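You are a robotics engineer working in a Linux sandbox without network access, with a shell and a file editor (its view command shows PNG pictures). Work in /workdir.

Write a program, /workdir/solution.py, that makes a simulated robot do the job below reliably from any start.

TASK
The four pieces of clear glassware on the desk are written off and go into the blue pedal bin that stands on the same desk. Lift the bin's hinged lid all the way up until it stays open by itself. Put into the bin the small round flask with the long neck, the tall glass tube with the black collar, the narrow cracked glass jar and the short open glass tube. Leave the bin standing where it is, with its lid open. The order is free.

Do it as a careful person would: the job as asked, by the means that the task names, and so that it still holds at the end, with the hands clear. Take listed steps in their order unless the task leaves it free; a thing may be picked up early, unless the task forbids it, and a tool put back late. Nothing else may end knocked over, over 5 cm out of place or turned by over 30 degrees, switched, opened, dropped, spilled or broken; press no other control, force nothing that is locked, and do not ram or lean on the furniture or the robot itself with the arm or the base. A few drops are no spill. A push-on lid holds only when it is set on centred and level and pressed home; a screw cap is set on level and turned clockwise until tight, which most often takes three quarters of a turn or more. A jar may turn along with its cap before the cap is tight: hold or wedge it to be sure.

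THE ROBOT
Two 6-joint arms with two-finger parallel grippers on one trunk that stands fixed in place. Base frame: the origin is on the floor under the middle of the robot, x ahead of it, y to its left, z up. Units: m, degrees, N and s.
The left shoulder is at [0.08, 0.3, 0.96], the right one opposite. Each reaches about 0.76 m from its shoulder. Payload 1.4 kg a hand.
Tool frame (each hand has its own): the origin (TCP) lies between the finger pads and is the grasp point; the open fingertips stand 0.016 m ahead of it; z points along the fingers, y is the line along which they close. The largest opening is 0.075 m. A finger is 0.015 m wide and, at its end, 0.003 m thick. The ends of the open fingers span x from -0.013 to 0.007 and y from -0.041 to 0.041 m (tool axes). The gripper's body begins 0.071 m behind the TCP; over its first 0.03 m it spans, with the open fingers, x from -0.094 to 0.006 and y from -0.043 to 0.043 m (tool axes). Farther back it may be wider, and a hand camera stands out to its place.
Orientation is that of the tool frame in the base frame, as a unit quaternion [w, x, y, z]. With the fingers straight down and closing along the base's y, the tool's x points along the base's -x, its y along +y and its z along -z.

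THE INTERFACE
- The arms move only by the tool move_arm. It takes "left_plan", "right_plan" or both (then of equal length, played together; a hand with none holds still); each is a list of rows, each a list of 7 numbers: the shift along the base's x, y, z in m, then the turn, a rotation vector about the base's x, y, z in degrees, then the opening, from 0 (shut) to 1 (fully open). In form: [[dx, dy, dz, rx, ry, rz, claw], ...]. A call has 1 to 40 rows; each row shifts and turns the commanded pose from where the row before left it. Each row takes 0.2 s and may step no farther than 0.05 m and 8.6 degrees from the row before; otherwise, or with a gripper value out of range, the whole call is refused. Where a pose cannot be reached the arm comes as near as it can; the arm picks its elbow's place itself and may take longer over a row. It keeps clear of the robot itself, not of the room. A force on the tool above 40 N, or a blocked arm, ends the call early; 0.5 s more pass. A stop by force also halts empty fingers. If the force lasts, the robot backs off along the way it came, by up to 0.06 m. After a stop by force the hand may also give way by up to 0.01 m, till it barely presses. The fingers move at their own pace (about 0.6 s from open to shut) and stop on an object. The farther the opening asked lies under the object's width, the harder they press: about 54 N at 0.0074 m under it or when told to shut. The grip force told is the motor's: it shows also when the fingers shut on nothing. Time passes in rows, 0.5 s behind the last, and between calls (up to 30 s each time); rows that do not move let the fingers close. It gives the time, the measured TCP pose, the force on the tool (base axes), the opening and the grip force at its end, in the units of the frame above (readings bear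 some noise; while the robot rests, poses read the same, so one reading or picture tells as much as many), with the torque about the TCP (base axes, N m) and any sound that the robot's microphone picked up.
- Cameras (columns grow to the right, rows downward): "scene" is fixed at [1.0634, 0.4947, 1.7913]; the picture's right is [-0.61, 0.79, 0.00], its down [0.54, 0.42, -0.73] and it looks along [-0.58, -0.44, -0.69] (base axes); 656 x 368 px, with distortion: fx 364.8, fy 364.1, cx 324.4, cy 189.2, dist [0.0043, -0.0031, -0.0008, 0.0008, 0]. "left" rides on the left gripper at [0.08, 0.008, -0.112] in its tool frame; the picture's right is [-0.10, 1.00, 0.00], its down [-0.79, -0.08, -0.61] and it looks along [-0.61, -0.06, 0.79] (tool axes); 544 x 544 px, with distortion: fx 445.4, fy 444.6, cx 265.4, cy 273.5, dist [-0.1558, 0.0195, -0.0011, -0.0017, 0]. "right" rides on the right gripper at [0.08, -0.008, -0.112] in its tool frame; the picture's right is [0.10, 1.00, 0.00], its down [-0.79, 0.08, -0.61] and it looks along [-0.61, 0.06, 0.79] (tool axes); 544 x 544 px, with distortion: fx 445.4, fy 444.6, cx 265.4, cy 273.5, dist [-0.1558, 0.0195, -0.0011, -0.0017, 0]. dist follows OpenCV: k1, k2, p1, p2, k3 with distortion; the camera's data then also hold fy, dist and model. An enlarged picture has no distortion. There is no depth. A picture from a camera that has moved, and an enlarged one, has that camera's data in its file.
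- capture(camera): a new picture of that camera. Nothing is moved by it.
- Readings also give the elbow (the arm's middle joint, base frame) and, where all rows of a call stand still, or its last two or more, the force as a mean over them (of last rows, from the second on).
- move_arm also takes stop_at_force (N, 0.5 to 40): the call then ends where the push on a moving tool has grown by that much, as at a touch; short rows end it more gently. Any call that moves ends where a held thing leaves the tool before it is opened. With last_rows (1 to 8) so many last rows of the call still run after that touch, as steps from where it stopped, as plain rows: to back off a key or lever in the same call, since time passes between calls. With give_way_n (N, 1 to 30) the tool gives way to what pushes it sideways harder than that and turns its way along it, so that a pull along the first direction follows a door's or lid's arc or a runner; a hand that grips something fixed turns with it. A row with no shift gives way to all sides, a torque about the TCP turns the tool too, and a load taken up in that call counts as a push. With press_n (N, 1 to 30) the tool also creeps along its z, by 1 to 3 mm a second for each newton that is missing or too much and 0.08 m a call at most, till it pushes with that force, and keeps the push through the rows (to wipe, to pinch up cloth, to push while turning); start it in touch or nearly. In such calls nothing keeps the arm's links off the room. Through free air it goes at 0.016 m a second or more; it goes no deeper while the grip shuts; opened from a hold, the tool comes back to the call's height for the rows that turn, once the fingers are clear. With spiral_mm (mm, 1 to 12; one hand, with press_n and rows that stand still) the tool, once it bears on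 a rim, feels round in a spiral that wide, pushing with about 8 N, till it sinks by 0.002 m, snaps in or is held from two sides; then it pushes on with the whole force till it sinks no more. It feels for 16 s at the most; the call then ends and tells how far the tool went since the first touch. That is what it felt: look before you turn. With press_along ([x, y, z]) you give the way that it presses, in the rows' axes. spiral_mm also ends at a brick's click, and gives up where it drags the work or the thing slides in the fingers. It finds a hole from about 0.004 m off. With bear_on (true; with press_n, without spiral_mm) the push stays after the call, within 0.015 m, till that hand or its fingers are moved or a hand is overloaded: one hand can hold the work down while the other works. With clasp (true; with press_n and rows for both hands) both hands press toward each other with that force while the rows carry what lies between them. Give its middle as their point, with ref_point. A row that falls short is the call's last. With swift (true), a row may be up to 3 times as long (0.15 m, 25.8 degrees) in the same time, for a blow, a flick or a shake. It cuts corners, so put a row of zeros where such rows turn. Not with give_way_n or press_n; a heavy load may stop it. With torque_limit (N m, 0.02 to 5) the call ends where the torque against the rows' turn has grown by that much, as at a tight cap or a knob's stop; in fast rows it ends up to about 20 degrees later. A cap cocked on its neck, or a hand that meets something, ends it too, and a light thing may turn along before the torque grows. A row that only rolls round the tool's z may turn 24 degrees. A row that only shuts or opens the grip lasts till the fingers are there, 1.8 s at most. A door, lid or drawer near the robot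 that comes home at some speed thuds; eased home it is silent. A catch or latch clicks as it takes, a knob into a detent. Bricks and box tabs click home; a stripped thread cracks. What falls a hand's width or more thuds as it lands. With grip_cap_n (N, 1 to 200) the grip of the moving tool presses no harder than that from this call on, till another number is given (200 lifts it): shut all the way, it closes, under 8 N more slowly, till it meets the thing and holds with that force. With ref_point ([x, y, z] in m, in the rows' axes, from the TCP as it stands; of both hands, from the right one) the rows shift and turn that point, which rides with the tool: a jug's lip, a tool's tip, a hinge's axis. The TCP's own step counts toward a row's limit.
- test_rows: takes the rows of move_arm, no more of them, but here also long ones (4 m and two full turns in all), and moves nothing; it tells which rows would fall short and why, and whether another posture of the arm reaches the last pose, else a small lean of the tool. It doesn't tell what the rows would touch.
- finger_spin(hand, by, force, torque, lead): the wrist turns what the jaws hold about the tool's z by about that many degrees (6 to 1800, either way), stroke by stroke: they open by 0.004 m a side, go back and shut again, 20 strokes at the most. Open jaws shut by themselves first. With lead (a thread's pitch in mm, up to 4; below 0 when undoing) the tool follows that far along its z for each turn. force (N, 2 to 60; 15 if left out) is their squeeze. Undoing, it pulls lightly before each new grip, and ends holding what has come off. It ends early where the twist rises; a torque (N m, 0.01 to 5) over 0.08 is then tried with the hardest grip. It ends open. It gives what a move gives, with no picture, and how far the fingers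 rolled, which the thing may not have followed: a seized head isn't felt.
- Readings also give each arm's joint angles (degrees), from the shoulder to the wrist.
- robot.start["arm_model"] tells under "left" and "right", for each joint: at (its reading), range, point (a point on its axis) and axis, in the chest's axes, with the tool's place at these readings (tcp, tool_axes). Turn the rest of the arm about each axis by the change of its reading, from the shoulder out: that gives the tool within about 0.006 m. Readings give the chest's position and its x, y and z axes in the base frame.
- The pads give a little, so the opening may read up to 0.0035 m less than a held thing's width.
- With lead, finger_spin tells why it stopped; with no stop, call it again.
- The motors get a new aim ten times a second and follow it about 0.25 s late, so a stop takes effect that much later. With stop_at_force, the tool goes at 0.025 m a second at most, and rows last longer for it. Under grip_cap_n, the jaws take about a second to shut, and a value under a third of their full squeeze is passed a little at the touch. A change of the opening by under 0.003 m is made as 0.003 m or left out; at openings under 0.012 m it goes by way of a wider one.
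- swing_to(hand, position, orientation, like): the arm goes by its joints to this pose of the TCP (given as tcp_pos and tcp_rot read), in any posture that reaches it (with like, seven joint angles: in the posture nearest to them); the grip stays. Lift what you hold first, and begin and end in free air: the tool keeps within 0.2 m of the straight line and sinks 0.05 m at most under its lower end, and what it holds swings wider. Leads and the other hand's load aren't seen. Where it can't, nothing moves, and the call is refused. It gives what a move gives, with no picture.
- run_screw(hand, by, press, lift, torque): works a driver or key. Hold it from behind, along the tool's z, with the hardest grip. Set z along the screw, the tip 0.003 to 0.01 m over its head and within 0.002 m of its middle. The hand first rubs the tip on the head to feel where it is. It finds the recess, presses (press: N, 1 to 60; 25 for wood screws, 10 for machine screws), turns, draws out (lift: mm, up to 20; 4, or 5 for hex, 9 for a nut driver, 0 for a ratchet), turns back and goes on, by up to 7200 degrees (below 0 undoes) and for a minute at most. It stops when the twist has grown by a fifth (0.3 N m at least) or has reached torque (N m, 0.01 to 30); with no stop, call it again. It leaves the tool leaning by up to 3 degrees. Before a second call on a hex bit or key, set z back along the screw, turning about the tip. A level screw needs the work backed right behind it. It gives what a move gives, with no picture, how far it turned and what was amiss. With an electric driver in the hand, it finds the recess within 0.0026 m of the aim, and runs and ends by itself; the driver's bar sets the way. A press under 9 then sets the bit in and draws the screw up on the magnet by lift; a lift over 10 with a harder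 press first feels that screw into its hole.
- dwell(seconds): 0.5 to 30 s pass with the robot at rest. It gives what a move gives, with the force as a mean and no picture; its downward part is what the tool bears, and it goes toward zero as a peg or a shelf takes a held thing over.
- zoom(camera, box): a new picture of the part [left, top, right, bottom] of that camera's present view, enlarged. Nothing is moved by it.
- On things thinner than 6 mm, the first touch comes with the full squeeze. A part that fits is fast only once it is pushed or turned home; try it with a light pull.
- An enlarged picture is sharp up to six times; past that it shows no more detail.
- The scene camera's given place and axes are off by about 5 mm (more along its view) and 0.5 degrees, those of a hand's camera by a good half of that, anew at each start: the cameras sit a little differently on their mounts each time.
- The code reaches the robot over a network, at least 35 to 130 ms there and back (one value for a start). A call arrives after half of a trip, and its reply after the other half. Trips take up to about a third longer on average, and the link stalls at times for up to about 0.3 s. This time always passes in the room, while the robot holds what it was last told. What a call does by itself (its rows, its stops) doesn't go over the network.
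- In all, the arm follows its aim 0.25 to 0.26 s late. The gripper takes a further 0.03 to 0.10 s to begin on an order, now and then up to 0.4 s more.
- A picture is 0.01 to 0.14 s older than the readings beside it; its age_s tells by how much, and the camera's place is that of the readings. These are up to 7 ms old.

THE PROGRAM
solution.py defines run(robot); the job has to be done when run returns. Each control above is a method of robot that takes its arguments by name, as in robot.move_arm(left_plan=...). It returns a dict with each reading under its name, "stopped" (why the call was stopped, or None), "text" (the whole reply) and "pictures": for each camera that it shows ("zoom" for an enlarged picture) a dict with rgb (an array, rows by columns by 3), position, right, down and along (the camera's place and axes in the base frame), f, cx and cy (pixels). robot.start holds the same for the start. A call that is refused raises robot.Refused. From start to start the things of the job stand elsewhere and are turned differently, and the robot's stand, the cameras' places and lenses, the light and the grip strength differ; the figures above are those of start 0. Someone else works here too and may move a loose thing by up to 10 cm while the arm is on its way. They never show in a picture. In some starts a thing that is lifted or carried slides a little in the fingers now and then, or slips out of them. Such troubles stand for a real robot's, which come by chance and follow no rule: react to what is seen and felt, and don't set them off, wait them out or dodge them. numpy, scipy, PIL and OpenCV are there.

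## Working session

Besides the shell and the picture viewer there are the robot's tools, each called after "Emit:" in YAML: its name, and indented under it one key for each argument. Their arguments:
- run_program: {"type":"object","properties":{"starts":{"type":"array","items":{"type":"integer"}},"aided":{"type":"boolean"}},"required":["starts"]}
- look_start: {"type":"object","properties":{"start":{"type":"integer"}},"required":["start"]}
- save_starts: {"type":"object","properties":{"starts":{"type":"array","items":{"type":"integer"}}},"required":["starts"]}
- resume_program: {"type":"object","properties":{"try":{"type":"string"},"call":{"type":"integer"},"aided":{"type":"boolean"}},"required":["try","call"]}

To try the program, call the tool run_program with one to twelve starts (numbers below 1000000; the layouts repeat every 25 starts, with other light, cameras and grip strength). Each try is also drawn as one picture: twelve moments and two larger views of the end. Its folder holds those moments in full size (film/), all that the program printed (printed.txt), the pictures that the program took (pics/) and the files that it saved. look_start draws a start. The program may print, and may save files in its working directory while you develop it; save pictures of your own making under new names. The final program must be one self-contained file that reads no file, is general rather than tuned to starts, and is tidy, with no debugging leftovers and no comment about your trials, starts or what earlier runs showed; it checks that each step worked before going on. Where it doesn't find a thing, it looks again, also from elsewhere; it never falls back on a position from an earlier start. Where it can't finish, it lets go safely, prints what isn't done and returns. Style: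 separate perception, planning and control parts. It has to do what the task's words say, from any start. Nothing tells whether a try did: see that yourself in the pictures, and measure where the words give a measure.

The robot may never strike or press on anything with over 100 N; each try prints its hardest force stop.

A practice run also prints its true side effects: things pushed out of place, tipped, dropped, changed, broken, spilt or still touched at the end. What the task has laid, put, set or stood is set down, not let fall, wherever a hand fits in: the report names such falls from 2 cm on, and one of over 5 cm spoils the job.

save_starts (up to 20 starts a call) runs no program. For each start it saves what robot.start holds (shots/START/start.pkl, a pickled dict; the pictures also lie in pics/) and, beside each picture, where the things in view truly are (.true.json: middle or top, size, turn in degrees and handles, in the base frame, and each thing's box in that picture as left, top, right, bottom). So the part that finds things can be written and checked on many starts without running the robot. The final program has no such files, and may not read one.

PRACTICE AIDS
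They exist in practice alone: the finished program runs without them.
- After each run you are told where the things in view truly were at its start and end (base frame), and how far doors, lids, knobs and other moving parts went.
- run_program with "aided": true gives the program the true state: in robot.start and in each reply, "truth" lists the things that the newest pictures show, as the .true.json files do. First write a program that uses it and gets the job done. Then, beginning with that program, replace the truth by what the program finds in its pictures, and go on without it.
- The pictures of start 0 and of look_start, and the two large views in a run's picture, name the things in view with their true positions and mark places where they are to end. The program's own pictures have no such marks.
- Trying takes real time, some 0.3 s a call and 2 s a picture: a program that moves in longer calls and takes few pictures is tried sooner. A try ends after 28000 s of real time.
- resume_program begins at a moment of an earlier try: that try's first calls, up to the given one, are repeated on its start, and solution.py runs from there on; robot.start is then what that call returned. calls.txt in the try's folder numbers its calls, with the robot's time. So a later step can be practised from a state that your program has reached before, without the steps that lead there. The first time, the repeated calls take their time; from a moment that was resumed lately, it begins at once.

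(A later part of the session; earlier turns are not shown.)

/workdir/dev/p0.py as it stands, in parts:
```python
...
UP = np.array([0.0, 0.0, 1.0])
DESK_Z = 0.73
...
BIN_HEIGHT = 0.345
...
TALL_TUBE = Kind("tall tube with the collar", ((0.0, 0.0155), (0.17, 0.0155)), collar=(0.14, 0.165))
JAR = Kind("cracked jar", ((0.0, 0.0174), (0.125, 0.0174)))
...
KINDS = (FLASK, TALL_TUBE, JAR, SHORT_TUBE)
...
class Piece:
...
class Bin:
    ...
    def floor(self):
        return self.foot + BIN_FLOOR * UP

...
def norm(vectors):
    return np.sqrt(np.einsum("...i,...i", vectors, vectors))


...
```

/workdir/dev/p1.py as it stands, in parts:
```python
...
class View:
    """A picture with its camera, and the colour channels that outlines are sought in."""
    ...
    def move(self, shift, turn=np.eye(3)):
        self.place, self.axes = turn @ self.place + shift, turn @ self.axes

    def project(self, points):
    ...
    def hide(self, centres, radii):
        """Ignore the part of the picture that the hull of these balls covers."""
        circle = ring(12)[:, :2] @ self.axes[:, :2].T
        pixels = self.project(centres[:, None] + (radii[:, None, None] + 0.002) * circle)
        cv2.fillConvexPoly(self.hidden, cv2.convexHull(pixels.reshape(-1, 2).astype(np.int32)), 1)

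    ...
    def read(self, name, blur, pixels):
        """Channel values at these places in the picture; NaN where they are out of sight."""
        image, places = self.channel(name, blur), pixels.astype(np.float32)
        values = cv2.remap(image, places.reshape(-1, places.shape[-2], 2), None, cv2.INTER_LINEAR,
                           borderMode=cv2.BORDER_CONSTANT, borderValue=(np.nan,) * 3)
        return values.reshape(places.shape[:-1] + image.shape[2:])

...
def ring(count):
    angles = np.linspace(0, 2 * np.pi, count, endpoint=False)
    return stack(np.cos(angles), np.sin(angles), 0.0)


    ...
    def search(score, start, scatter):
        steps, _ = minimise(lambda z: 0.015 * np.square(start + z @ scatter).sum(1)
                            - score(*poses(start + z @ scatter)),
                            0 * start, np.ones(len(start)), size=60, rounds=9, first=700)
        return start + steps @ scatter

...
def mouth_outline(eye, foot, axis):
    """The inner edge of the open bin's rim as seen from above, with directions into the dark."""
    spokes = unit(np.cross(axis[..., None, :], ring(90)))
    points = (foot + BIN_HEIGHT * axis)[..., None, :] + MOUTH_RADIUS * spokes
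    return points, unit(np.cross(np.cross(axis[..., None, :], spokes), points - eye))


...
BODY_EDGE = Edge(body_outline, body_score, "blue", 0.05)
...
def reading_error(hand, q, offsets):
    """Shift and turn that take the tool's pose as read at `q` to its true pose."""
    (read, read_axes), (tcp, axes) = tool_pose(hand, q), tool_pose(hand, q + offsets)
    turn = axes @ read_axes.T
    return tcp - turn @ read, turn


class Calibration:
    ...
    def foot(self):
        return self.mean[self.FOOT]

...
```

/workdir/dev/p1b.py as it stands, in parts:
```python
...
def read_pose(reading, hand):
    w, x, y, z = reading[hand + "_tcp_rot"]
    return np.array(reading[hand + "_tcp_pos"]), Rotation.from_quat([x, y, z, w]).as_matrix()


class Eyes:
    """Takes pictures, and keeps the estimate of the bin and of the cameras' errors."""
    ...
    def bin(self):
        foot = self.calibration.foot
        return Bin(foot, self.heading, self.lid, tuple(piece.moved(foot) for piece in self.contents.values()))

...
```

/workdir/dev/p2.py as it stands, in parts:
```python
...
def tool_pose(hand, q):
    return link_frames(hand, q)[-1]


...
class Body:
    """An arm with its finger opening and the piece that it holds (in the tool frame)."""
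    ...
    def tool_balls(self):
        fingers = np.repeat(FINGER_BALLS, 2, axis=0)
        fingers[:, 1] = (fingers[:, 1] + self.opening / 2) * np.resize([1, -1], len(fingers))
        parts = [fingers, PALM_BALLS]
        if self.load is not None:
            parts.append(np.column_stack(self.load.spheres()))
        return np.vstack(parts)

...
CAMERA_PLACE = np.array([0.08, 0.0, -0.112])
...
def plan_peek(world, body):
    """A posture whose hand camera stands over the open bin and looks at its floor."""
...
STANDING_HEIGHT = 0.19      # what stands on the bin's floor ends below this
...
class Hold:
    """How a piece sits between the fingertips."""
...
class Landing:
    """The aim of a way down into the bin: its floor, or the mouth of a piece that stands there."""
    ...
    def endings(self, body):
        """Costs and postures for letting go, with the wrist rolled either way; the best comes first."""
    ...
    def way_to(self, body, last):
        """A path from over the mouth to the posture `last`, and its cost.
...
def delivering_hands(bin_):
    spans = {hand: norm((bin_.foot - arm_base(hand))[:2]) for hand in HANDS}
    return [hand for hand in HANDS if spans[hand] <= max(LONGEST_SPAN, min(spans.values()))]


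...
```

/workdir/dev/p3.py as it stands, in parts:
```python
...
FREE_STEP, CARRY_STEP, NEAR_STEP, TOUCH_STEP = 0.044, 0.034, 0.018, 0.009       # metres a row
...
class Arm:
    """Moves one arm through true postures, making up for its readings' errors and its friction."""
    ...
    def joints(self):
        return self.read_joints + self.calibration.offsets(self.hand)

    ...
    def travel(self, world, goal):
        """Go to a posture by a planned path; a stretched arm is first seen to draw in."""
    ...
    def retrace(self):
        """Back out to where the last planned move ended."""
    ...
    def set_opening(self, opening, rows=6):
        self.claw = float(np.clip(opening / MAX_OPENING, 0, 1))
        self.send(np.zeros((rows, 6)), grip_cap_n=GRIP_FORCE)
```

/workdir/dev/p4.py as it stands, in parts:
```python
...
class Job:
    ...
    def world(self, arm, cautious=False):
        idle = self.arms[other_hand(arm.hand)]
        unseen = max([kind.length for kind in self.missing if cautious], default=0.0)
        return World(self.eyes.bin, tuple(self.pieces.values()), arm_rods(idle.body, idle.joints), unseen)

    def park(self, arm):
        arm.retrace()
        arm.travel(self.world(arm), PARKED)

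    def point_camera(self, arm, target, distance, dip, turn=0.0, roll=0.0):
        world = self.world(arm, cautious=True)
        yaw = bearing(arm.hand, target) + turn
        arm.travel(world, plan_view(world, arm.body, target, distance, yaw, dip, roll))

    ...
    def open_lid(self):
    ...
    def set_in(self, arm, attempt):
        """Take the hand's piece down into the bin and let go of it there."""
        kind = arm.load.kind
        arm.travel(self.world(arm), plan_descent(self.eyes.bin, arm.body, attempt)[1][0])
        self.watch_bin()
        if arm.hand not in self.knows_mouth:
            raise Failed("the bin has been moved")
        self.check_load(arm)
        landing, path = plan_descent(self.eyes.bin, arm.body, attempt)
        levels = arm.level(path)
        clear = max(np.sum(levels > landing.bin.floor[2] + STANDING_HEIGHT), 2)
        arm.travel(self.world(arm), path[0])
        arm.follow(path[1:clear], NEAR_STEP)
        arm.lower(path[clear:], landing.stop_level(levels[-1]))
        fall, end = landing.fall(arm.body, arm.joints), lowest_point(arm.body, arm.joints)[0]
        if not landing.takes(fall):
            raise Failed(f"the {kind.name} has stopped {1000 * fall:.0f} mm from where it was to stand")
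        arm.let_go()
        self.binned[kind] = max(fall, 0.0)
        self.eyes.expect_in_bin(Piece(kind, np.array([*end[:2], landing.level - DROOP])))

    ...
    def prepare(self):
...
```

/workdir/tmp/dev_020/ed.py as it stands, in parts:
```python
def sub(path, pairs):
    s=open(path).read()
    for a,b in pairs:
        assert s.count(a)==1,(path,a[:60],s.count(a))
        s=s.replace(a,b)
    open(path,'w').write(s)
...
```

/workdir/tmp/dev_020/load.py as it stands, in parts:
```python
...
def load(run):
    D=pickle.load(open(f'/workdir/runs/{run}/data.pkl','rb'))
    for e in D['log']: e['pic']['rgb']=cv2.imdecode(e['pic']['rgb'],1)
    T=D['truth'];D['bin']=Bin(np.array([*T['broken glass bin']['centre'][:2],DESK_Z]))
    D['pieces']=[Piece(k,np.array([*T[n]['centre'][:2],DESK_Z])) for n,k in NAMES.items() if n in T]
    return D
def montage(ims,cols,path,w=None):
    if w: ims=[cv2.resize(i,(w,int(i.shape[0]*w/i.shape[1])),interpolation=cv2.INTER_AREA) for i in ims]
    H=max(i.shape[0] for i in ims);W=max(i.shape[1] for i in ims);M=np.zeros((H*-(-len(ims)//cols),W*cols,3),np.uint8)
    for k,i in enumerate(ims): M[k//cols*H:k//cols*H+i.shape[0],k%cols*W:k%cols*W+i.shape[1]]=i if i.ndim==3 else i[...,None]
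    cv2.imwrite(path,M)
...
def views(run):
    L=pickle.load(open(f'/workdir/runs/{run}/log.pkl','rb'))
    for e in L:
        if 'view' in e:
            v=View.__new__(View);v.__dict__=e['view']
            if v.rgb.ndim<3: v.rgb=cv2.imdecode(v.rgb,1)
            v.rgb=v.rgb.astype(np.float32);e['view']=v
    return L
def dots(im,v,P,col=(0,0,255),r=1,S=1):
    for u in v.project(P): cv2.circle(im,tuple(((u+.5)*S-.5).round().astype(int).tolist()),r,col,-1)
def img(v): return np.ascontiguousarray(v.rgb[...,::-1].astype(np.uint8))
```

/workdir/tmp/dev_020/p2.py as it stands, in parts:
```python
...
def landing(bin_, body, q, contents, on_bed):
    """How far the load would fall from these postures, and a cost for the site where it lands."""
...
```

```bash
cd /workdir && for s in 10 0; do echo == $s; grep -v "fit#\|slide err\|watch" runs/031_start$s/printed.txt | cut -c1-220 | head -60; done
```

```text
== 10
   found [('ta', 1.42), ('cr', 1.14), ('sh', 1.1), ('sh', 1.07), ('fl', 1.01), ('sh', 0.75)] missing []
   bin l blue True [-0.4 -0.   0.1  0.7  0.5  5.8] [651, 37, 730]
   bin l blue True [-0.7  0.4  0.2  0.   0.2  5.7] [653, 38, 730]
   bin l blue True [-0.6  0.  -0.4  0.7  1.5  6.2] [646, 36, 729]
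   bin r blue True [-0.4  0.1  0.2  0.6  0.7  2.2] [647, 39, 729]
   bin r blue True [-1.3 -0.1  0.2  0.4 -0.7  1.4] [646, 40, 729]
   bin r blue True [-1.4  0.1  0.5  0.1 -1.3  1.3] [646, 42, 730]
LID right call 23 T 48
   shut 0.0 30.0
ROUTE flask right 52.0 0.032 [ 0.546 -0.208  0.73 ] call 37 T 92
   shut 0.0135 31.0
   load open 13.5 over 30 slant 52
   load open 13.5 over 31 slant 52
   LOW flask h -1 plan 4 miss [2, 2, 4] F [-3.1, -0.8, 5.0] err [1, -6, -2] tilt 1 call 57
ROUTE flask left 62.0 0.001 None call 63 T 135
   bin l shade True [ 0.1  0.2 -0.4  1.   1.6  6.1] [646, 43, 730]
   bin l shade True [ 0.4  0.2 -0.4  0.7  1.6  6.1] [645, 43, 730]
   peek#8 []
   shut 0.0132 30.0
   load open 13.2 over -1 slant 58
   load open 13.2 over -1 slant 57
   LOW flask h 28 plan 30 miss [-1, 1, -2] gap [55 43 38] [2, 3, 6] site [29, -49] q [-24.  65.  27.  34.  20.  22.] F [-13.9, 6.5, -2.2] err [0, -5, 5] tilt 7 call 94
   bin l shade False [ 0.4  0.2 -0.4  0.7  1.6  6.1] [645, 43, 730]
   peek#15 [('fl', [28, -35, 0], 0, [5, 2, -2])]
ROUTE tall tube with the collar right 52.0 0.032 [ 0.545 -0.207  0.73 ] call 105 T 230
   shut 0.0294 30.8
   load open 29.4 over 32 slant 52
   load open 29.4 over 32 slant 52
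   LOW tall  h -1 plan 3 miss [2, 0, 4] F [-1.4, -0.8, 0.4] err [0, -6, -1] tilt 1 call 125
ROUTE tall tube with the collar left 62.0 0.007 None call 131 T 276
   shut 0.0311 30.8
   load open 31.1 over 11 slant 61
   load open 31.1 over 10 slant 61
   LOW tall  h 33 plan 31 miss [1, -1, 2] gap [55 43 38] [4, 6, 8] site [55, 27] q [-23.  67.  22.  36. -24. -22.] F [8.4, -4.3, 2.5] err [1, 0, 8] tilt 5 call 157
   bin l shade False [ 0.4  0.2 -0.4  0.7  1.6  6.1] [645, 43, 730]
   peek#31 [('fl', [28, -34, 0], 0, [4, 2, -1]), ('ta', [56, 30, 4], 0, [2, 2, 3])]
ROUTE short tube left 75.0 0.018 None call 168 T 356
   shut 0.0351 29.7
   load open 35.1 over 18 slant 76
   load open 35.1 over 16 slant 76
   LOW short h 169 plan 174 miss [0, 0, 10] gap [44 45 38] [-17, -5, 2] site [62, 28] q [-30.  61.  33.  15. -48. -15.] F [-0.8, 1.3, 2.1] err [-3, 0, 3] tilt 1 call 190
   bin l shade False [ 0.4  0.2 -0.4  0.7  1.6  6.1] [645, 43, 730]
   peek#44 [('fl', [27, -34, 1], 0, [4, 2, 0]), ('ta', [54, 30, 8], 0, [0, 3, 7]), ('sh', [62, 28, 174], 0, [-16, -3, 4])]
ROUTE cracked jar left 75.0 0.032 None call 202 T 431
   shut 0.0351 30.4
   load open 35.1 over 35 slant 76
   load open 35.1 over 34 slant 76
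calls 218 {'move_arm': 750, 'capture': 82, 'zoom': 8} T 465 cpu 118 t 956
Traceback (most recent call last):
  File "solution.py", line 2243, in run
    try: G['job'].run()
         ~~~~~~~~~~~~^^
  File "solution.py", line 2148, in run
    failures += not self.attempt(self.move_one)
                    ~~~~~~~~~~~~^^^^^^^^^^^^^^^
  File "solution.py", line 2132, in attempt
== 0
   found [('ta', 1.4), ('fl', 1.21), ('cr', 1.08), ('sh', 0.99), ('cr', 0.96), ('sh', 0.65)] missing []
   bin l blue True [ 0.  -0.1 -0.1 -0.5 -0.1 -0.2] [593, 150, 730]
   bin l blue True [ 0.   0.1 -0.1 -0.5 -0.2 -0. ] [594, 150, 730]
   bin l blue True [ 0.   0.1 -0.3 -0.2  0.1 -0. ] [592, 149, 730]
   bin r blue True [ 0.1 -0.3 -0.3 -0.9 -0.3 -0.1] [593, 151, 729]
   bin r blue True [ 0.6 -0.  -0.2 -1.5  0.4  0.1] [594, 153, 730]
   bin r blue True [ 0.8  0.1 -0.1 -1.8  0.2  0.1] [594, 154, 730]
LID left call 23 T 48
   shut 0.0 30.6
ROUTE short tube left 44.0 0.007 None call 38 T 94
   bin l shade True [ 0.6  0.3 -0.4 -0.3  0.1  0. ] [594, 155, 730]
   bin l shade True [ 0.1  1.2 -0.7 -0.7  0.3  0.4] [593, 155, 731]
   peek#1 []
   shut 0.0336 32.2
   load open 33.6 over 4 slant 45
   load open 33.0 over 5 slant 44
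   LOW short h 16 plan 16 miss [-1, 1, -7] gap [43 61 62] [6, 7, 8] site [14, -35] q [-15.  60.  38.  57.  27.  52.] F [-4.5, 1.4, -0.1] err [4, -4, -8] tilt 10 call 69
   bin l shade True [ 0.3  1.5 -0.8 -1.   0.2  0.4] [593, 155, 731]
   peek#13 [('sh', [14, -27, 2], 0, [5, 2, 2])]
ROUTE cracked jar left 44.0 0.007 None call 79 T 182
   shut 0.0342 31.7
   STOP stopped in row 5 (left hand): the held thing left the tool; the commanded pose is now the  call 90
Trouble: the cracked jar has slipped out
   found [('cr', 1.08), ('cr', 0.51), ('cr', 0.11), ('cr', 0.07), ('cr', 0.05)] missing []
ROUTE cracked jar left 44.0 0.007 None call 98 T 211
   shut 0.0343 25.7
   load open 34.3 over 6 slant 44
   load open 33.5 over 4 slant 44
   LOW crack h -7 plan 8 miss [0, 1, -1] gap [61 62 60] [-4, -2, 4] site [36, 31] q [-16.  61.  39.  55. -32. -54.] F [7.3, -2.3, 1.4] err [6, 2, -6] tilt 6 call 128
   bin l shade True [ 0.4  1.5 -0.8 -1.1  0.3  0.3] [593, 155, 731]
   peek#26 [('sh', [15, -26, 3], 0, [6, 3, 4]), ('cr', [38, 31, 1], 0, [6, 0, 2])]
ROUTE flask left 62.0 0.018 None call 138 T 297
   shut 0.0138 31.7
   load open 13.8 over 24 slant 64
   load open 13.5 over 21 slant 64
   LOW flask h 22 plan 23 miss [1, 1, 3] gap [45 46 44] [2, 5, 6] site [77, -22] q [-20.  60.  40.  39. -35. -42.] F [2.4, -1.5, 1.1] err [10, 4, -9] tilt 14 call 166
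   bin l shade True [ 0.5  1.5 -0.8 -1.1  0.3  0.2] [593, 155, 731]
   peek#34 [('sh', [15, -27, 5], 0, [6, 3, 5]), ('cr', [38, 31, 2], 0, [6, 0, 2]), ('fl', [77, -15, 1], 0, [5, 1, 1])]
ROUTE tall tube with the collar right 62.0 0.032 [ 0.538 -0.145  0.731] call 176 T 382
   shut 0.0316 26.0
   load open 31.2 over 7 slant 61
   load open 31.1 over 6 slant 61
   LOW tall  h -2 plan 3 miss [-4, 0, -6] F [0.3, -0.5, 1.3] err [8, 7, -1] tilt 1 call 192
ROUTE tall tube with the collar left 52.0 0.018 None call 198 T 419
   shut 0.031 26.2
   load open 31.0 over 17 slant 51
   load open 31.0 over 16 slant 49
   LOW tall  h -8 plan -2 miss [1, 1, 1] gap [44 61 62] [6, 9, 10] site [-35, -73] q [-12.  62.  33.  69.  48.  63.] F [1.5, -0.9, 0.6] err [9, -1, -7] tilt 4 call 232
   bin l shade True [ 0.5  1.5 -0.8 -1.1  0.4  0.2] [593, 155, 731]
   peek#52 [('sh', [15, -27, 6], 0, [6, 3, 6]), ('cr', [38, 31, 2], 0, [6, 0, 3]), ('fl', [77, -14, 2], 0, [5, 1, 2]), ('ta', [-39, -63, 1], 0, [8, 3, 1])]
The flask is in the bin, let go from 23 mm.
The tall tube with the collar is in the bin, let go from 0 mm.
The cracked jar is in the bin, let go from 0 mm.
The short tube is in the bin, let go from 16 mm.
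The lid stands open.
calls 242 {'move_arm': 768, 'capture': 88, 'zoom': 13, 'swing_to': 2} T 498 cpu 98 t 968
```

```bash
cd /workdir && cat > dev/t.py <<'EOF'
import re,glob
for f in sorted(glob.glob('runs/0[23][1-5]_*/printed.txt')):
    L=open(f).read().split('\n');fit=None;binf=None
    for l in L:
        m=re.search(r'fit#(\d+).* err (\[.*?\])',l)
        if m: fit=m.groups()
        m=re.search(r'   bin (\w) (\w+) True (\[.*?\]) (\[.*?\])',l)
        if m: binf=m.group(4)
        if 'LOW' in l and 'site' in l and fit:
            m=re.search(r'LOW (\w+) +h (-?\d+).* q (\[.*?\]).* err (\[.*?\])',l)
            if m and int(m.group(2))<190: print(f[5:16],m.group(1),'h',m.group(2),'fit#',*fit,'-> low',m.group(4),'bin',binf,m.group(3))
EOF
python3 dev/t.py; ls runs | tail -20
```

```text
025_start28 short h 40 fit# 17 [2, 7, 0] -> low [5, 8, -1] bin [590, 14, 730] [-28.  67.  25.  49.  26.  43.]
025_start28 crack h 32 fit# 25 [2, 11, -4] -> low [-2, 13, -4] bin [590, 14, 730] [-29.  64.  30.  48. -29. -45.]
025_start28 flask h 13 fit# 34 [6, 13, 0] -> low [0, 15, -5] bin [590, 13, 730] [ 30.  69.  20.  49. -31. -35.]
025_start28 tall h 14 fit# 45 [5, 5, -9] -> low [1, 8, -8] bin [590, 13, 730] [32. 63. 31. 39. 36. 32.]
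025_start29 short h 30 fit# 9 [0, -1, 0] -> low [-4, -5, -1] bin [589, 49, 729] [-26.  65.  29.  54.  25.  49.]
025_start29 crack h 22 fit# 47 [0, -2, -1] -> low [-3, -2, -3] bin [589, 49, 729] [-25.  63.  33.  50. -24. -45.]
025_start29 flask h 2 fit# 55 [1, 1, -1] -> low [-3, -2, -3] bin [589, 49, 729] [-28.  63.  33.  54. -48. -51.]
025_start29 tall h 16 fit# 70 [2, -1, 0] -> low [-2, -3, 0] bin [589, 49, 729] [-24.  65.  28.  55.  38.  42.]
031_start0/ short h 16 fit# 12 [11, 0, -6] -> low [4, -4, -8] bin [593, 155, 731] [-15.  60.  38.  57.  27.  52.]
031_start0/ crack h -7 fit# 25 [12, 0, -7] -> low [6, 2, -6] bin [593, 155, 731] [-16.  61.  39.  55. -32. -54.]
031_start0/ flask h 22 fit# 33 [13, 0, -5] -> low [10, 4, -9] bin [593, 155, 731] [-20.  60.  40.  39. -35. -42.]
031_start0/ tall h -8 fit# 51 [14, -1, -5] -> low [9, -1, -7] bin [593, 155, 731] [-12.  62.  33.  69.  48.  63.]
031_start10 flask h 28 fit# 14 [0, -1, 5] -> low [0, -5, 5] bin [645, 43, 730] [-24.  65.  27.  34.  20.  22.]
031_start10 tall h 33 fit# 30 [0, 3, 5] -> low [1, 0, 8] bin [645, 43, 730] [-23.  67.  22.  36. -24. -22.]
031_start10 short h 169 fit# 43 [-3, 0, 4] -> low [-3, 0, 3] bin [645, 43, 730] [-30.  61.  33.  15. -48. -15.]
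018_start3
019_start0
019_start10
020_start53
020_start54
020_start60
020_start61
021_start3
022_start54
023_start54
024_start54
025_start28
025_start29
026_start29
027_start29
028_start29
029_start29
030_start29
031_start0
031_start10
```

```bash
cd /workdir && cat > dev/t.py <<'EOF'
exec(open('/workdir/dev/load.py').read())
K={k.name:k for k in KINDS}
C={'025_start28':((590,0),[(17,2,7,0),(25,2,11,-4),(34,6,13,0),(45,5,5,-9)]),'025_start29':((590,50),[(9,0,-1,0),(47,0,-2,-1),(55,1,1,-1),(70,2,-1,0)]),
'031_start0':((590,150),[(12,11,0,-6),(25,12,0,-7),(33,13,0,-5),(51,14,-1,-5)]),'031_start10':((640,50),[(14,0,-1,5),(30,0,3,5),(43,-3,0,4)])}
ims=[];CASES=[]
for run,(true,cases) in C.items():
    L=views(run);M=pickle.load(open(f'runs/{run}/moves.pkl','rb'))
    for i,*err in cases:
        e=L[i];v=e['view'];foot=[x for x in L[i:] if x['tag']=='peek'][0]['foot']
        def d(m):
            t,R=tool_pose(m['hand'],m['joints']);return norm(t+R@CAMERA_PLACE-v.place)+norm(R[:,2]@v.axes-[0,-.61,.79])*.1
        m=min([m for m in M if m['load']],key=d);p=Piece(K[e['guess'][0]],*e['fit'])
        CASES.append(dict(run=run,i=i,view=v.__dict__,hand=m['hand'],q=m['joints'],foot=foot,true=np.array([*true,730])/1e3,mid=p.middle,truemid=p.middle-np.array(err)/1e3))
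        im=img(v);dots(im,v,mouth_outline(v.place,foot,UP)[0]);ims.append(im)
pickle.dump(CASES,open('/tmp/cases.pkl','wb'))
montage([ims[k] for k in (0,1,3,6,8,9,11,13)],4,'/tmp/m.png',w=420)
EOF
OPENBLAS_NUM_THREADS=1 python3 dev/t.py
```

```text
(no output)
```

View /tmp/m.png

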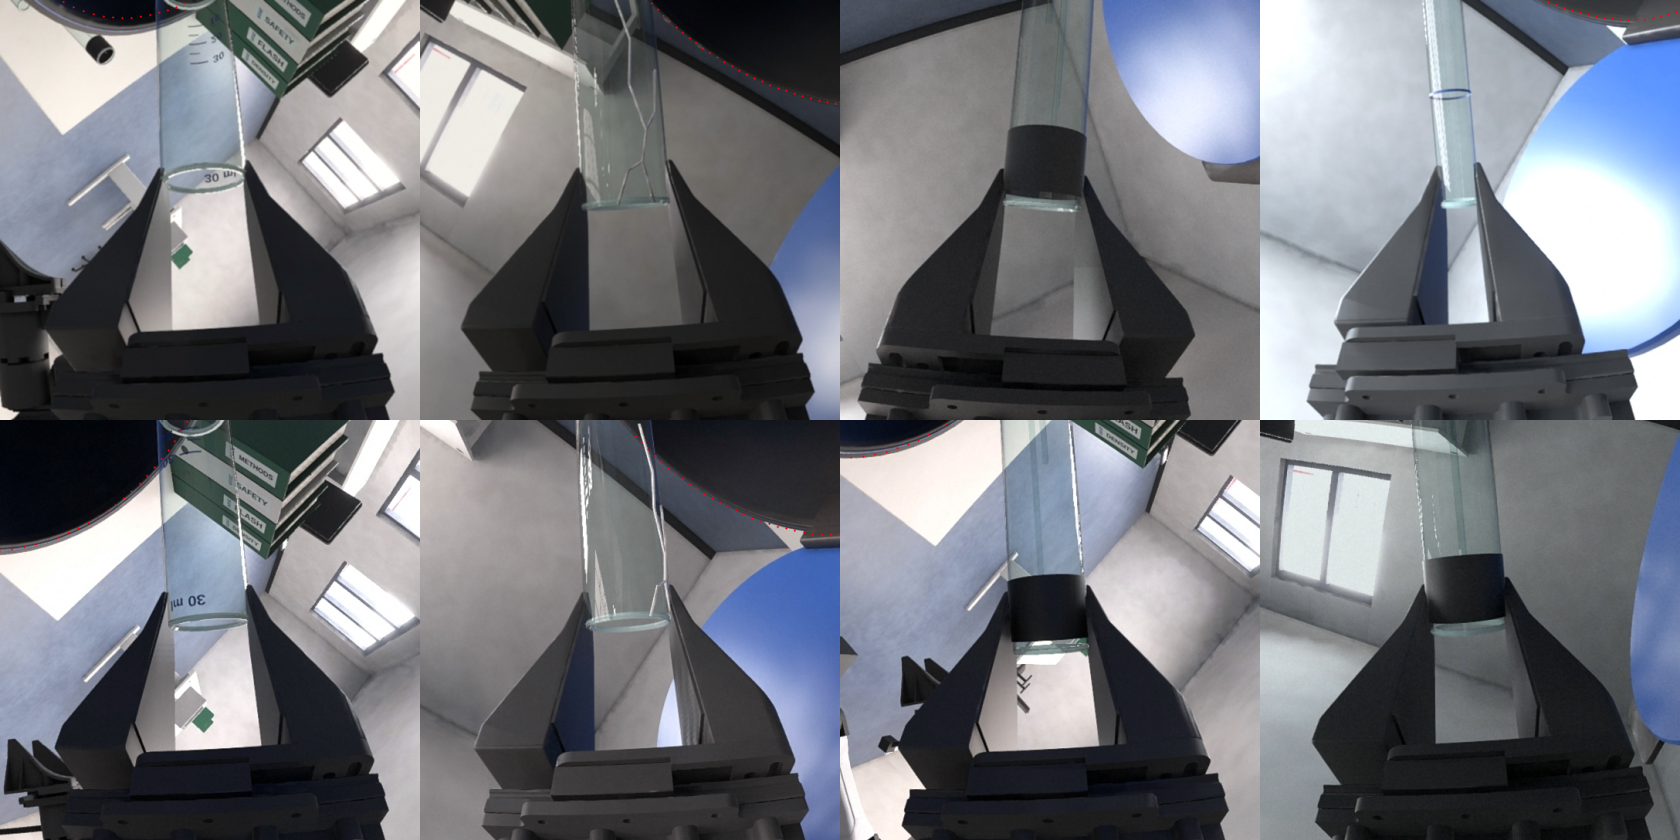

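```bash
cd /workdir && cat > dev/t.py <<'EOF'
exec(open('/workdir/dev/load.py').read())
ims=[];rows=[]
for run in ('025_start28','025_start29','031_start0','031_start10'):
    e=[x for x in views(run) if x['tag']=='peek'][0];v=e['view'];im=img(v);dots(im,v,mouth_outline(v.place,e['foot'],UP)[0]);ims.append(im)
    r=np.arange(.100,.135,.0002);P=e['foot']+BIN_HEIGHT*UP+r[:,None,None]*ring(1440)[None]
    px=v.project(P).astype(np.float32);st=cv2.remap((255*(img(v)/255.)**.6).astype(np.uint8),px,None,cv2.INTER_LINEAR)
    for rr in (.114,.125): st[int((rr-.1)/.0002),::12]=(0,0,255)
    rows.append(st);print(run,(v.place-e['foot']-BIN_HEIGHT*UP)*1e3)
montage(ims,4,'/tmp/a.png',w=360);cv2.imwrite('/tmp/m.png',np.vstack([cv2.imread('/tmp/a.png')]+rows))
EOF
OPENBLAS_NUM_THREADS=1 python3 dev/t.py
```

```text
025_start28 [-75.325  48.448 178.489]
025_start29 [-69.646  38.904 175.585]
031_start0 [-65.997  31.195 160.422]
031_start10 [-82.134  56.874 165.34 ]
```

View /tmp/m.png

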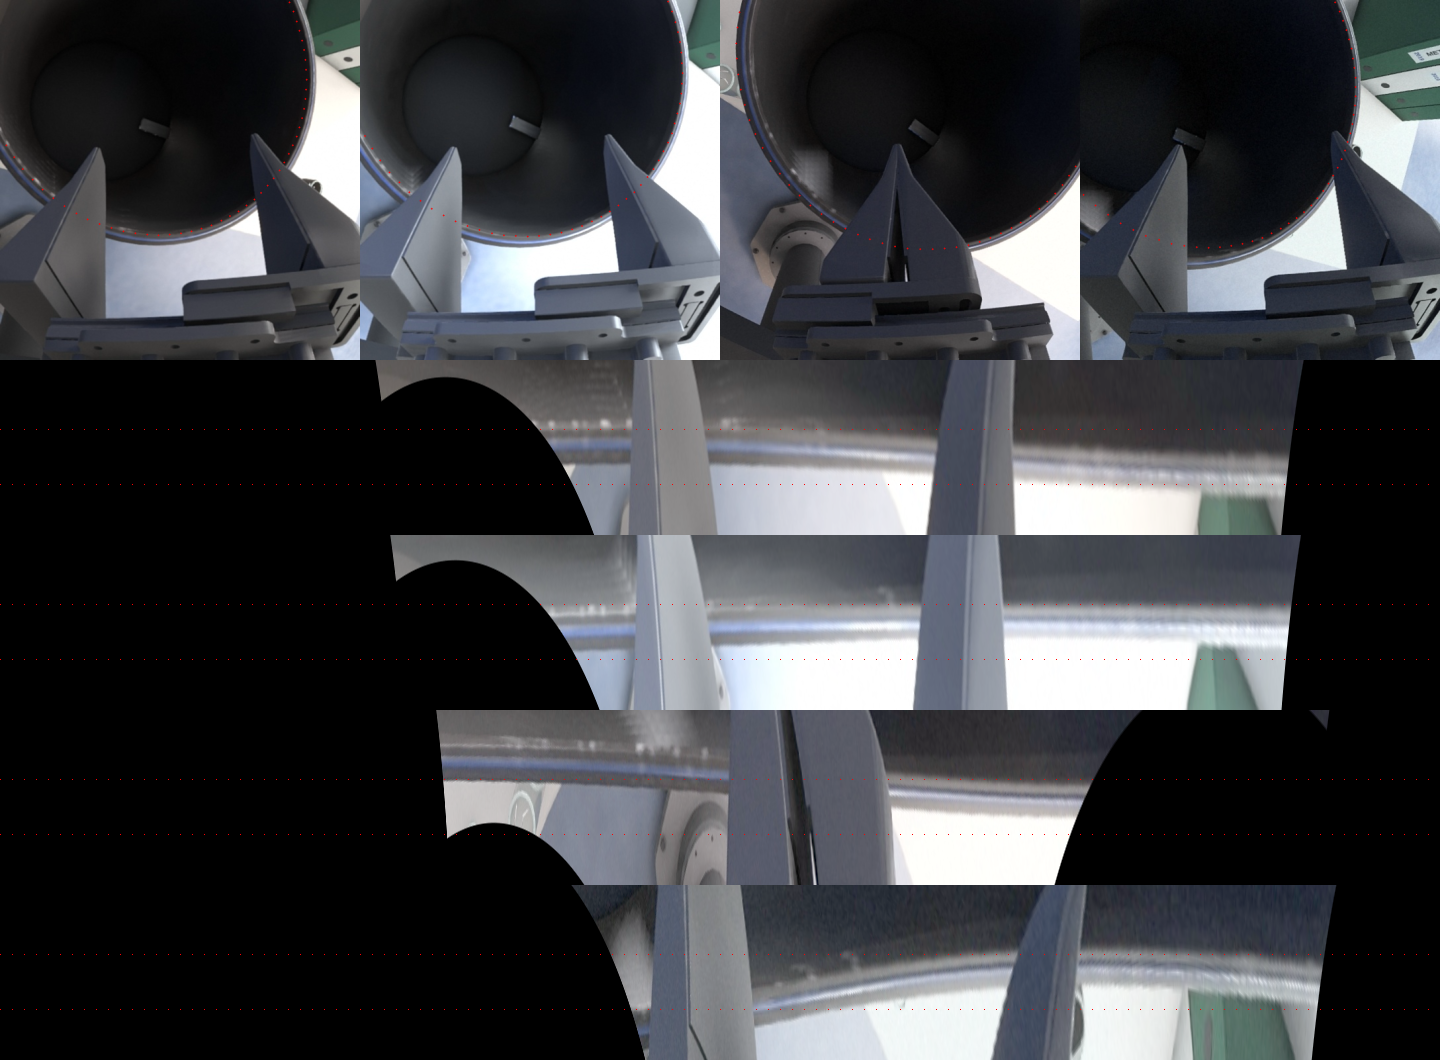

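```bash
cd /workdir && cat > dev/t.py <<'EOF'
exec(open('/workdir/dev/load.py').read())
ims=[]
for run in ('025_start28','025_start29','031_start0','031_start10'):
    e=[x for x in views(run) if x['tag']=='peek'][1];v=e['view'];im=img(v)
    P=v.project(e['foot']+BIN_HEIGHT*UP+.118*ring(72));ok=np.where((P>25).all(1)&(P<[519,410]).all(1))[0]
    ok=[k for k in ok if not v.hidden[int(P[k,1])-12:int(P[k,1])+12,int(P[k,0])-12:int(P[k,0])+12].any()]
    for k in np.array(ok)[np.linspace(0,len(ok)-1,5).astype(int)]:
        x,y=P[k].astype(int);ims.append(cv2.resize(im[max(y-32,0):y+32,max(x-32,0):x+32],(256,256),interpolation=cv2.INTER_CUBIC))
montage(ims,5,'/tmp/m.png')
EOF
OPENBLAS_NUM_THREADS=1 python3 dev/t.py
```

```text
(no output)
```

View /tmp/m.png

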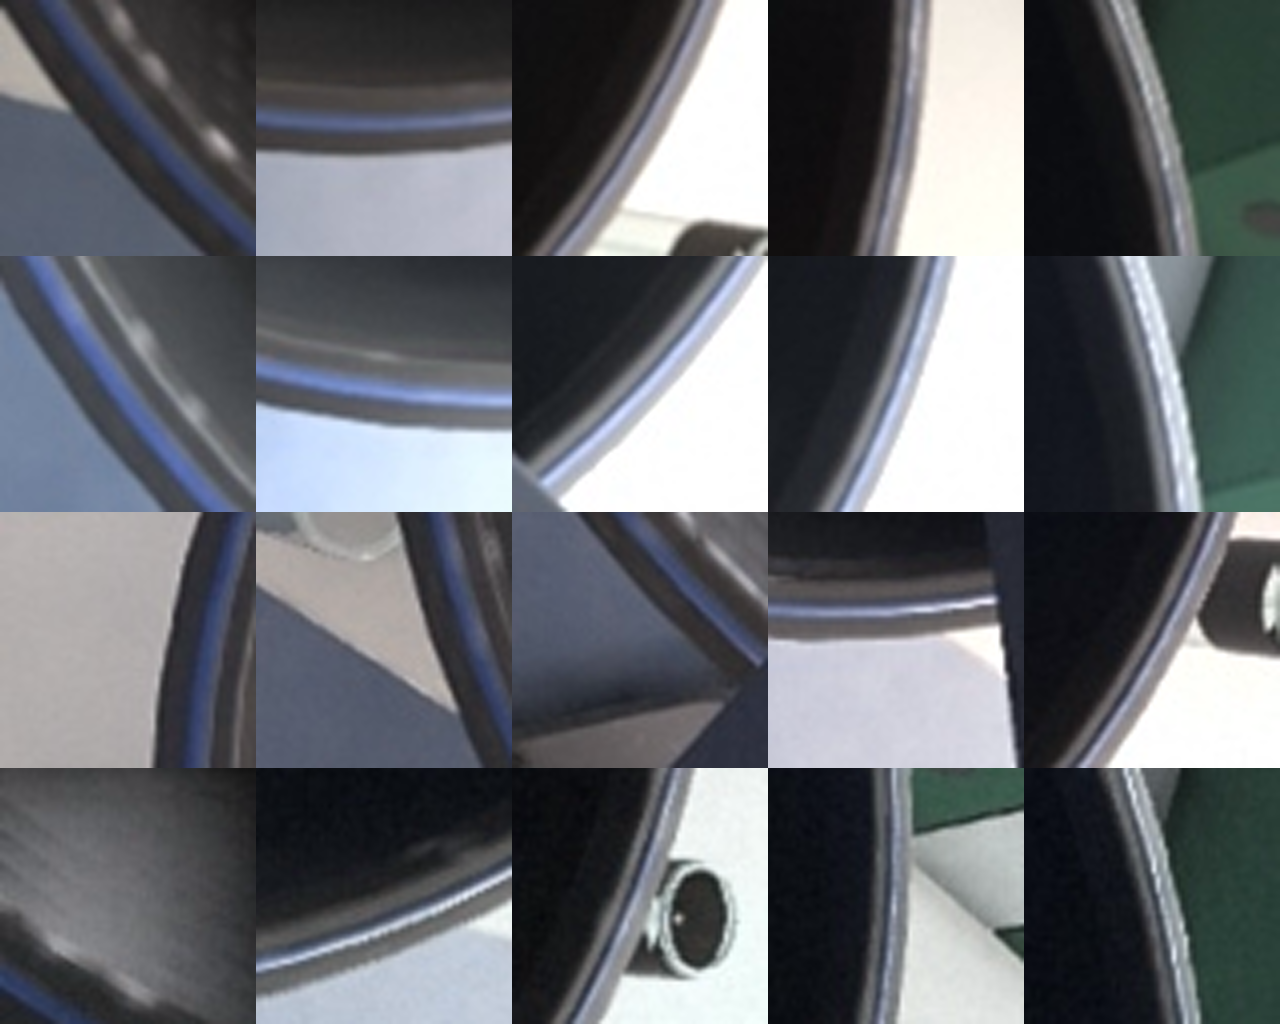

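```bash
cd /workdir && cat mk && python3 -c "
import json;print([x for x in json.load(open('shots/0/pics/000_scene.true.json'))['things'] if 'bin' in x['name']])" | cut -c1-900; cat > dev/y.py <<'EOF'

import pickle
_run=run
def run(robot):
    if not robot.start.get('truth'): return _run(robot)
    job=Job(robot);e=job.eyes;OUT=[];T={t['name']:t for t in robot.start['truth']}
    true=np.array([*T['broken glass bin']['centre'][:2],DESK_Z]);before={}
    ft=Arm.follow
    def follow(s,path,step):
        before[s.hand]=(path[-1]-np.vstack([s.joints[None],path])[max(len(path)-8,0)]);ft(s,path,step)
    Arm.follow=follow
    def shot(arm,tag):
        r=robot.capture(camera=arm.hand);p=dict(r['pictures'][arm.hand]);p['rgb']=cv2.imencode('.jpg',np.asarray(p['rgb'],np.uint8),[1,96])[1]
        OUT.append(dict(tag=tag,pic=p,hand=arm.hand,q=arm.read_joints,pose=read_pose(arm.reading,arm.hand),opening=arm.opening,move=before.get(arm.hand),lid=e.lid))
    sb=Eyes.sight_bin
    def sight(s,arm,edge=BODY_EDGE): shot(arm,'body');return sb(s,arm,edge)
    Eyes.sight_bin=sight
    try:
        job.prepare();scene=e.scene_foot.copy();job.open_lid()
        for hand in delivering_hands(e.bin):
            arm=job.arms[hand];arm.set_opening(.035)
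            for turn,dip,roll in ((15,5,-35),(-15,15,35)):
                with suppress(Failed): job.point_camera(arm,e.bin.foot+.3*UP,.36,dip,turn,roll);shot(arm,'body2')
            for d,dip,roll in ((.25,70,45),(.25,70,-45),(.25,60,0),(.25,70,-100),(.25,70,100),(.28,35,-50),(.28,35,50)):
                with suppress(Failed): job.point_camera(arm,e.bin.foot+BIN_HEIGHT*UP,d,dip,roll=roll);shot(arm,'mouth')
            with suppress(Failed): arm.travel(job.world(arm),plan_peek(job.world(arm),arm.body));shot(arm,'peek')
            L=Landing(e.bin)
            for kind,slant in ((JAR,48),(TALL_TUBE,60)):
                body=Hold(slant).body(hand,kind)
                for _,last in L.endings(body):
                    path=L.way_to(body,last)[1];tcp,R=tool_pose(hand,path);z=(tcp+R@CAMERA_PLACE)[:,2]-e.bin.foot[2]-BIN_HEIGHT
                    with suppress(Failed):
                        arm.travel(job.world(arm),path[0]);k=1
                        for h in (.1,.07,.045):
                            j=int(np.sum(z>h))
                            if j>k: arm.follow(path[k:j],NEAR_STEP);k=j;shot(arm,'down')
                    arm.retrace()
            job.park(arm)
    finally:
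        pickle.dump(dict(shots=OUT,true=true,mounts=e.mounts,scene=scene,mean=e.calibration.mean,truth=T),open('cal.pkl','wb'));print(len(OUT),true,scene,e.calibration.mean.round(3))
EOF
python3 - <<'EOF'
import sys;sys.path.insert(0,'/workdir/dev')
from ed import *
sub('/workdir/dev/p4.py',[("clear = max(np.sum(levels > landing.bin.floor[2] + STANDING_HEIGHT), 2)","clear = np.clip(np.sum(levels > max(landing.bin.floor[2] + STANDING_HEIGHT, landing.level + 0.04)),\n                        2, len(path) - 1)")])
EOF
cat dev/p0.py dev/p1.py dev/p1b.py dev/p2.py dev/p3.py dev/p4.py dev/y.py > solution.py
```

```text
#!/bin/bash
cd /workdir; cat dev/p0.py dev/p1.py dev/p1b.py dev/p2.py dev/p3.py dev/p4.py > solution.py; [ "$1" = x ] && cat dev/x.py >> solution.py; python3 -c "import ast;ast.parse(open('solution.py').read())"; wc -l solution.py
[{'name': 'broken glass bin lid', 'centre': [0.59, 0.149, 1.093], 'handles': [[0.59, 0.013, 1.081]], 'moves': 'turns', 'axis': [-1.0, 0.0, 0.0], 'pivot': [0.59, 0.275, 1.079], 'now': -0.0, 'shut_open': [0.0, 94.0], 'box': [279, 199, 381, 279]}, {'name': 'broken glass bin', 'centre': [0.59, 0.15, 0.902], 'size': [0.25, 0.25, 0.345], 'yaw': 0.0, 'tilt': 0, 'foot_top_z': [0.73, 1.075], 'box': [282, 247, 381, 346]}, {'name': 'broken glass bin pedal', 'centre': [0.59, 0.0, 0.769], 'handles': [[0.59, -0.003, 0.774]], 'moves': 'turns', 'axis': [1.0, 0.0, 0.0], 'pivot': [0.59, 0.245, 0.766], 'now': -0.0, 'shut_open': [0.0, 6.0], 'box': [278, 272, 287, 288]}]
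```

Emit:
run_program:
  starts: [0,10,28,29]
  aided: true

```text
start 0: the program ran to its end; ended at 214 s after 100 calls; force stops 0; side effects: none; picture: runs/032_start0/film.png
truly, at the start (base frame, m): broken glass bin lid middle [0.59, 0.149, 1.093], turned to -0.0 degrees (shut 0.0, open 94.0); cracked jar middle [0.486, 0.339, 0.792], turned 171.0 degrees; broken glass bin middle [0.59, 0.15, 0.902], turned 0.0 degrees; volumetric flask middle [0.656, -0.065, 0.81], turned 107.0 degrees; corrosion tube middle [0.539, 0.448, 0.785], turned -71.0 degrees; viscometer tube middle [0.724, -0.162, 0.815], turned -167.0 degrees; broken glass bin pedal middle [0.59, 0.0, 0.769], turned to -0.0 degrees (shut 0.0, open 6.0)
truly, at the end (base frame, m): broken glass bin lid middle [0.59, 0.298, 1.204], turned to 94.0 degrees (shut 0.0, open 94.0); cracked jar middle [0.486, 0.339, 0.792], turned 171.0 degrees; broken glass bin middle [0.59, 0.15, 0.902], turned 0.0 degrees; volumetric flask middle [0.656, -0.065, 0.81], turned 107.0 degrees; corrosion tube middle [0.539, 0.448, 0.785], turned -71.0 degrees; viscometer tube middle [0.724, -0.162, 0.815], turned -167.0 degrees
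truly, parts that move: broken glass bin lid turns from 0 (shut) to 94 (open) degrees: -0 at the start, -0 to 94 on the way, 94 at the end; broken glass bin pedal turns from 0 (shut) to 6 (open) degrees: -0 at the start, -0 to -0 on the way, -0 at the end
28 [0.59 0.15 0.73] [0.59230535 0.15139635 0.73      ] [ 0.553  0.167 -0.428 -0.153  0.099 -0.084  0.763  0.076 -0.116 -1.812
  0.223  0.086  0.594  0.154  0.73 ]

start 10: the program ran to its end; ended at 206 s after 99 calls; force stops 0; side effects: none; picture: runs/032_start10/film.png
truly, at the start (base frame, m): broken glass bin lid middle [0.64, 0.049, 1.093], turned to -0.0 degrees (shut 0.0, open 94.0); cracked jar middle [0.556, 0.319, 0.792], turned -75.0 degrees; broken glass bin middle [0.64, 0.05, 0.902], turned 0.0 degrees; volumetric flask middle [0.539, -0.282, 0.81], turned 9.0 degrees; corrosion tube middle [0.702, 0.293, 0.785], turned -53.0 degrees; viscometer tube middle [0.715, -0.275, 0.815], turned 21.0 degrees; broken glass bin pedal middle [0.64, -0.1, 0.769], turned to -0.0 degrees (shut 0.0, open 6.0)
truly, at the end (base frame, m): broken glass bin lid middle [0.64, 0.198, 1.204], turned to 94.0 degrees (shut 0.0, open 94.0); cracked jar middle [0.556, 0.319, 0.792], turned -75.0 degrees; broken glass bin middle [0.64, 0.05, 0.902], turned 0.0 degrees; volumetric flask middle [0.539, -0.282, 0.81], turned 9.0 degrees; corrosion tube middle [0.702, 0.293, 0.785], turned -53.0 degrees; viscometer tube middle [0.715, -0.275, 0.815], turned 21.0 degrees
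truly, parts that move: broken glass bin lid turns from 0 (shut) to 94 (open) degrees: -0 at the start, -0 to 94 on the way, 94 at the end; broken glass bin pedal turns from 0 (shut) to 6 (open) degrees: -0 at the start, -0 to -0 on the way, -0 at the end
28 [0.64 0.05 0.73] [0.63898246 0.03082668 0.73      ] [-0.099 -0.029 -0.434  0.856  1.495  6.078 -1.392  0.089  0.5    0.168
 -1.233  1.271  0.646  0.042  0.73 ]

start 28: the program ran to its end; ended at 320 s after 154 calls; force stops 0; side effects: none; picture: runs/032_start28/film.png
truly, at the start (base frame, m): broken glass bin lid middle [0.59, -0.001, 1.093], turned to -0.0 degrees (shut 0.0, open 94.0); cracked jar middle [0.5, 0.214, 0.792], turned -137.0 degrees; broken glass bin middle [0.59, 0.0, 0.902], turned 0.0 degrees; volumetric flask middle [0.503, -0.203, 0.81], turned 109.0 degrees; corrosion tube middle [0.74, 0.316, 0.785], turned 114.0 degrees; viscometer tube middle [0.571, -0.352, 0.815], turned -51.0 degrees; broken glass bin pedal middle [0.59, -0.15, 0.769], turned to -0.0 degrees (shut 0.0, open 6.0)
truly, at the end (base frame, m): broken glass bin lid middle [0.593, 0.151, 1.204], turned to 94.0 degrees (shut 0.0, open 94.0); cracked jar middle [0.5, 0.214, 0.792], turned -137.0 degrees; broken glass bin middle [0.589, 0.003, 0.902], turned -1.0 degrees; volumetric flask middle [0.503, -0.203, 0.81], turned 109.0 degrees; corrosion tube middle [0.74, 0.316, 0.785], turned 114.0 degrees; viscometer tube middle [0.571, -0.352, 0.815], turned -51.0 degrees; broken glass bin pedal middle [0.586, -0.147, 0.769], turned to -0.0 degrees (shut 0.0, open 6.0)
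truly, parts that move: broken glass bin lid turns from 0 (shut) to 94 (open) degrees: -0 at the start, -0 to 94 on the way, 94 at the end; broken glass bin pedal turns from 0 (shut) to 6 (open) degrees: -0 at the start, -0 to -0 on the way, -0 at the end
50 [0.59 0.   0.73] [0.60892038 0.00966281 0.73      ] [ 1.179  0.216  0.221  2.796 -1.611  0.016  0.797 -0.01   0.161 -1.615
 -2.185  0.391  0.588  0.016  0.73 ]

start 29: the program ran to its end; ended at 318 s after 153 calls; force stops 0; side effects: none; picture: runs/032_start29/film.png
truly, at the start (base frame, m): broken glass bin lid middle [0.59, 0.049, 1.093], turned to -0.0 degrees (shut 0.0, open 94.0); cracked jar middle [0.514, 0.344, 0.792], turned -144.0 degrees; broken glass bin middle [0.59, 0.05, 0.902], turned 0.0 degrees; volumetric flask middle [0.518, -0.141, 0.81], turned -5.0 degrees; corrosion tube middle [0.63, 0.284, 0.785], turned 66.0 degrees; viscometer tube middle [0.529, -0.306, 0.815], turned 105.0 degrees; broken glass bin pedal middle [0.59, -0.1, 0.769], turned to -0.0 degrees (shut 0.0, open 6.0)
truly, at the end (base frame, m): broken glass bin lid middle [0.59, 0.198, 1.204], turned to 94.0 degrees (shut 0.0, open 94.0); cracked jar middle [0.514, 0.344, 0.792], turned -144.0 degrees; broken glass bin middle [0.59, 0.05, 0.902], turned 0.0 degrees; volumetric flask middle [0.518, -0.141, 0.81], turned -5.0 degrees; corrosion tube middle [0.63, 0.284, 0.785], turned 66.0 degrees; viscometer tube middle [0.529, -0.306, 0.815], turned 105.0 degrees; broken glass bin pedal middle [0.591, -0.1, 0.769], turned to -0.0 degrees (shut 0.0, open 6.0)
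truly, parts that move: broken glass bin lid turns from 0 (shut) to 94 (open) degrees: -0 at the start, -0 to 94 on the way, 94 at the end; broken glass bin pedal turns from 0 (shut) to 6 (open) degrees: -0 at the start, -0 to -0 on the way, -0 at the end
50 [0.59 0.05 0.73] [0.59489317 0.05015252 0.73      ] [-2.340e-01  1.800e-01 -3.000e-03  4.310e-01 -8.170e-01 -1.763e+00
  6.960e-01  2.640e-01 -1.070e-01  2.010e-01  1.258e+00 -3.743e+00
  5.890e-01  4.900e-02  7.290e-01]
```

```bash
cd /workdir && cat > dev/cal.py <<'EOF'
exec(open('/workdir/dev/load.py').read())
def cal(s,run='032'):
    D=pickle.load(open(f'/workdir/runs/{run}_start{s}/cal.pkl','rb'))
    for e in D['shots']:
        p=dict(e['pic']);p['rgb']=cv2.imdecode(p['rgb'],1);v=View(p);h=e['hand'];tcp,R=e['pose'];v.move(R@D['mounts'][h])
        balls=Body(h,e['opening']).tool_balls()[:24]
        for k in(0,1): v.hide(tcp+balls[k::2,:3]@R.T,balls[k::2,3]-.002)
        v.hidden[413:]=1;e['view']=v
    return D
def moved(v,h,q,off):
    import copy;w=copy.copy(v);w.move(*reading_error(h,q,off));return w
EOF
cat > dev/t.py <<'EOF'
exec(open('/workdir/dev/cal.py').read())
D=cal(10);ims=[]
for e in D['shots']:
    if e['hand']=='left' and e['tag']!='body':
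        v=moved(e['view'],'left',e['q'],D['mean'][:6]);im=img(v)[:420];dots(im,v,D['mean'][12:]+BIN_HEIGHT*UP+.12*ring(60),r=2);cv2.putText(im,e['tag']+' %d'%e['q'][5],(5,410),0,1,(0,255,255),2);ims.append(im)
montage(ims[:20],5,'/tmp/m.png',w=330);print(len(ims))
EOF
OPENBLAS_NUM_THREADS=1 python3 dev/t.py
```

```text
22
```

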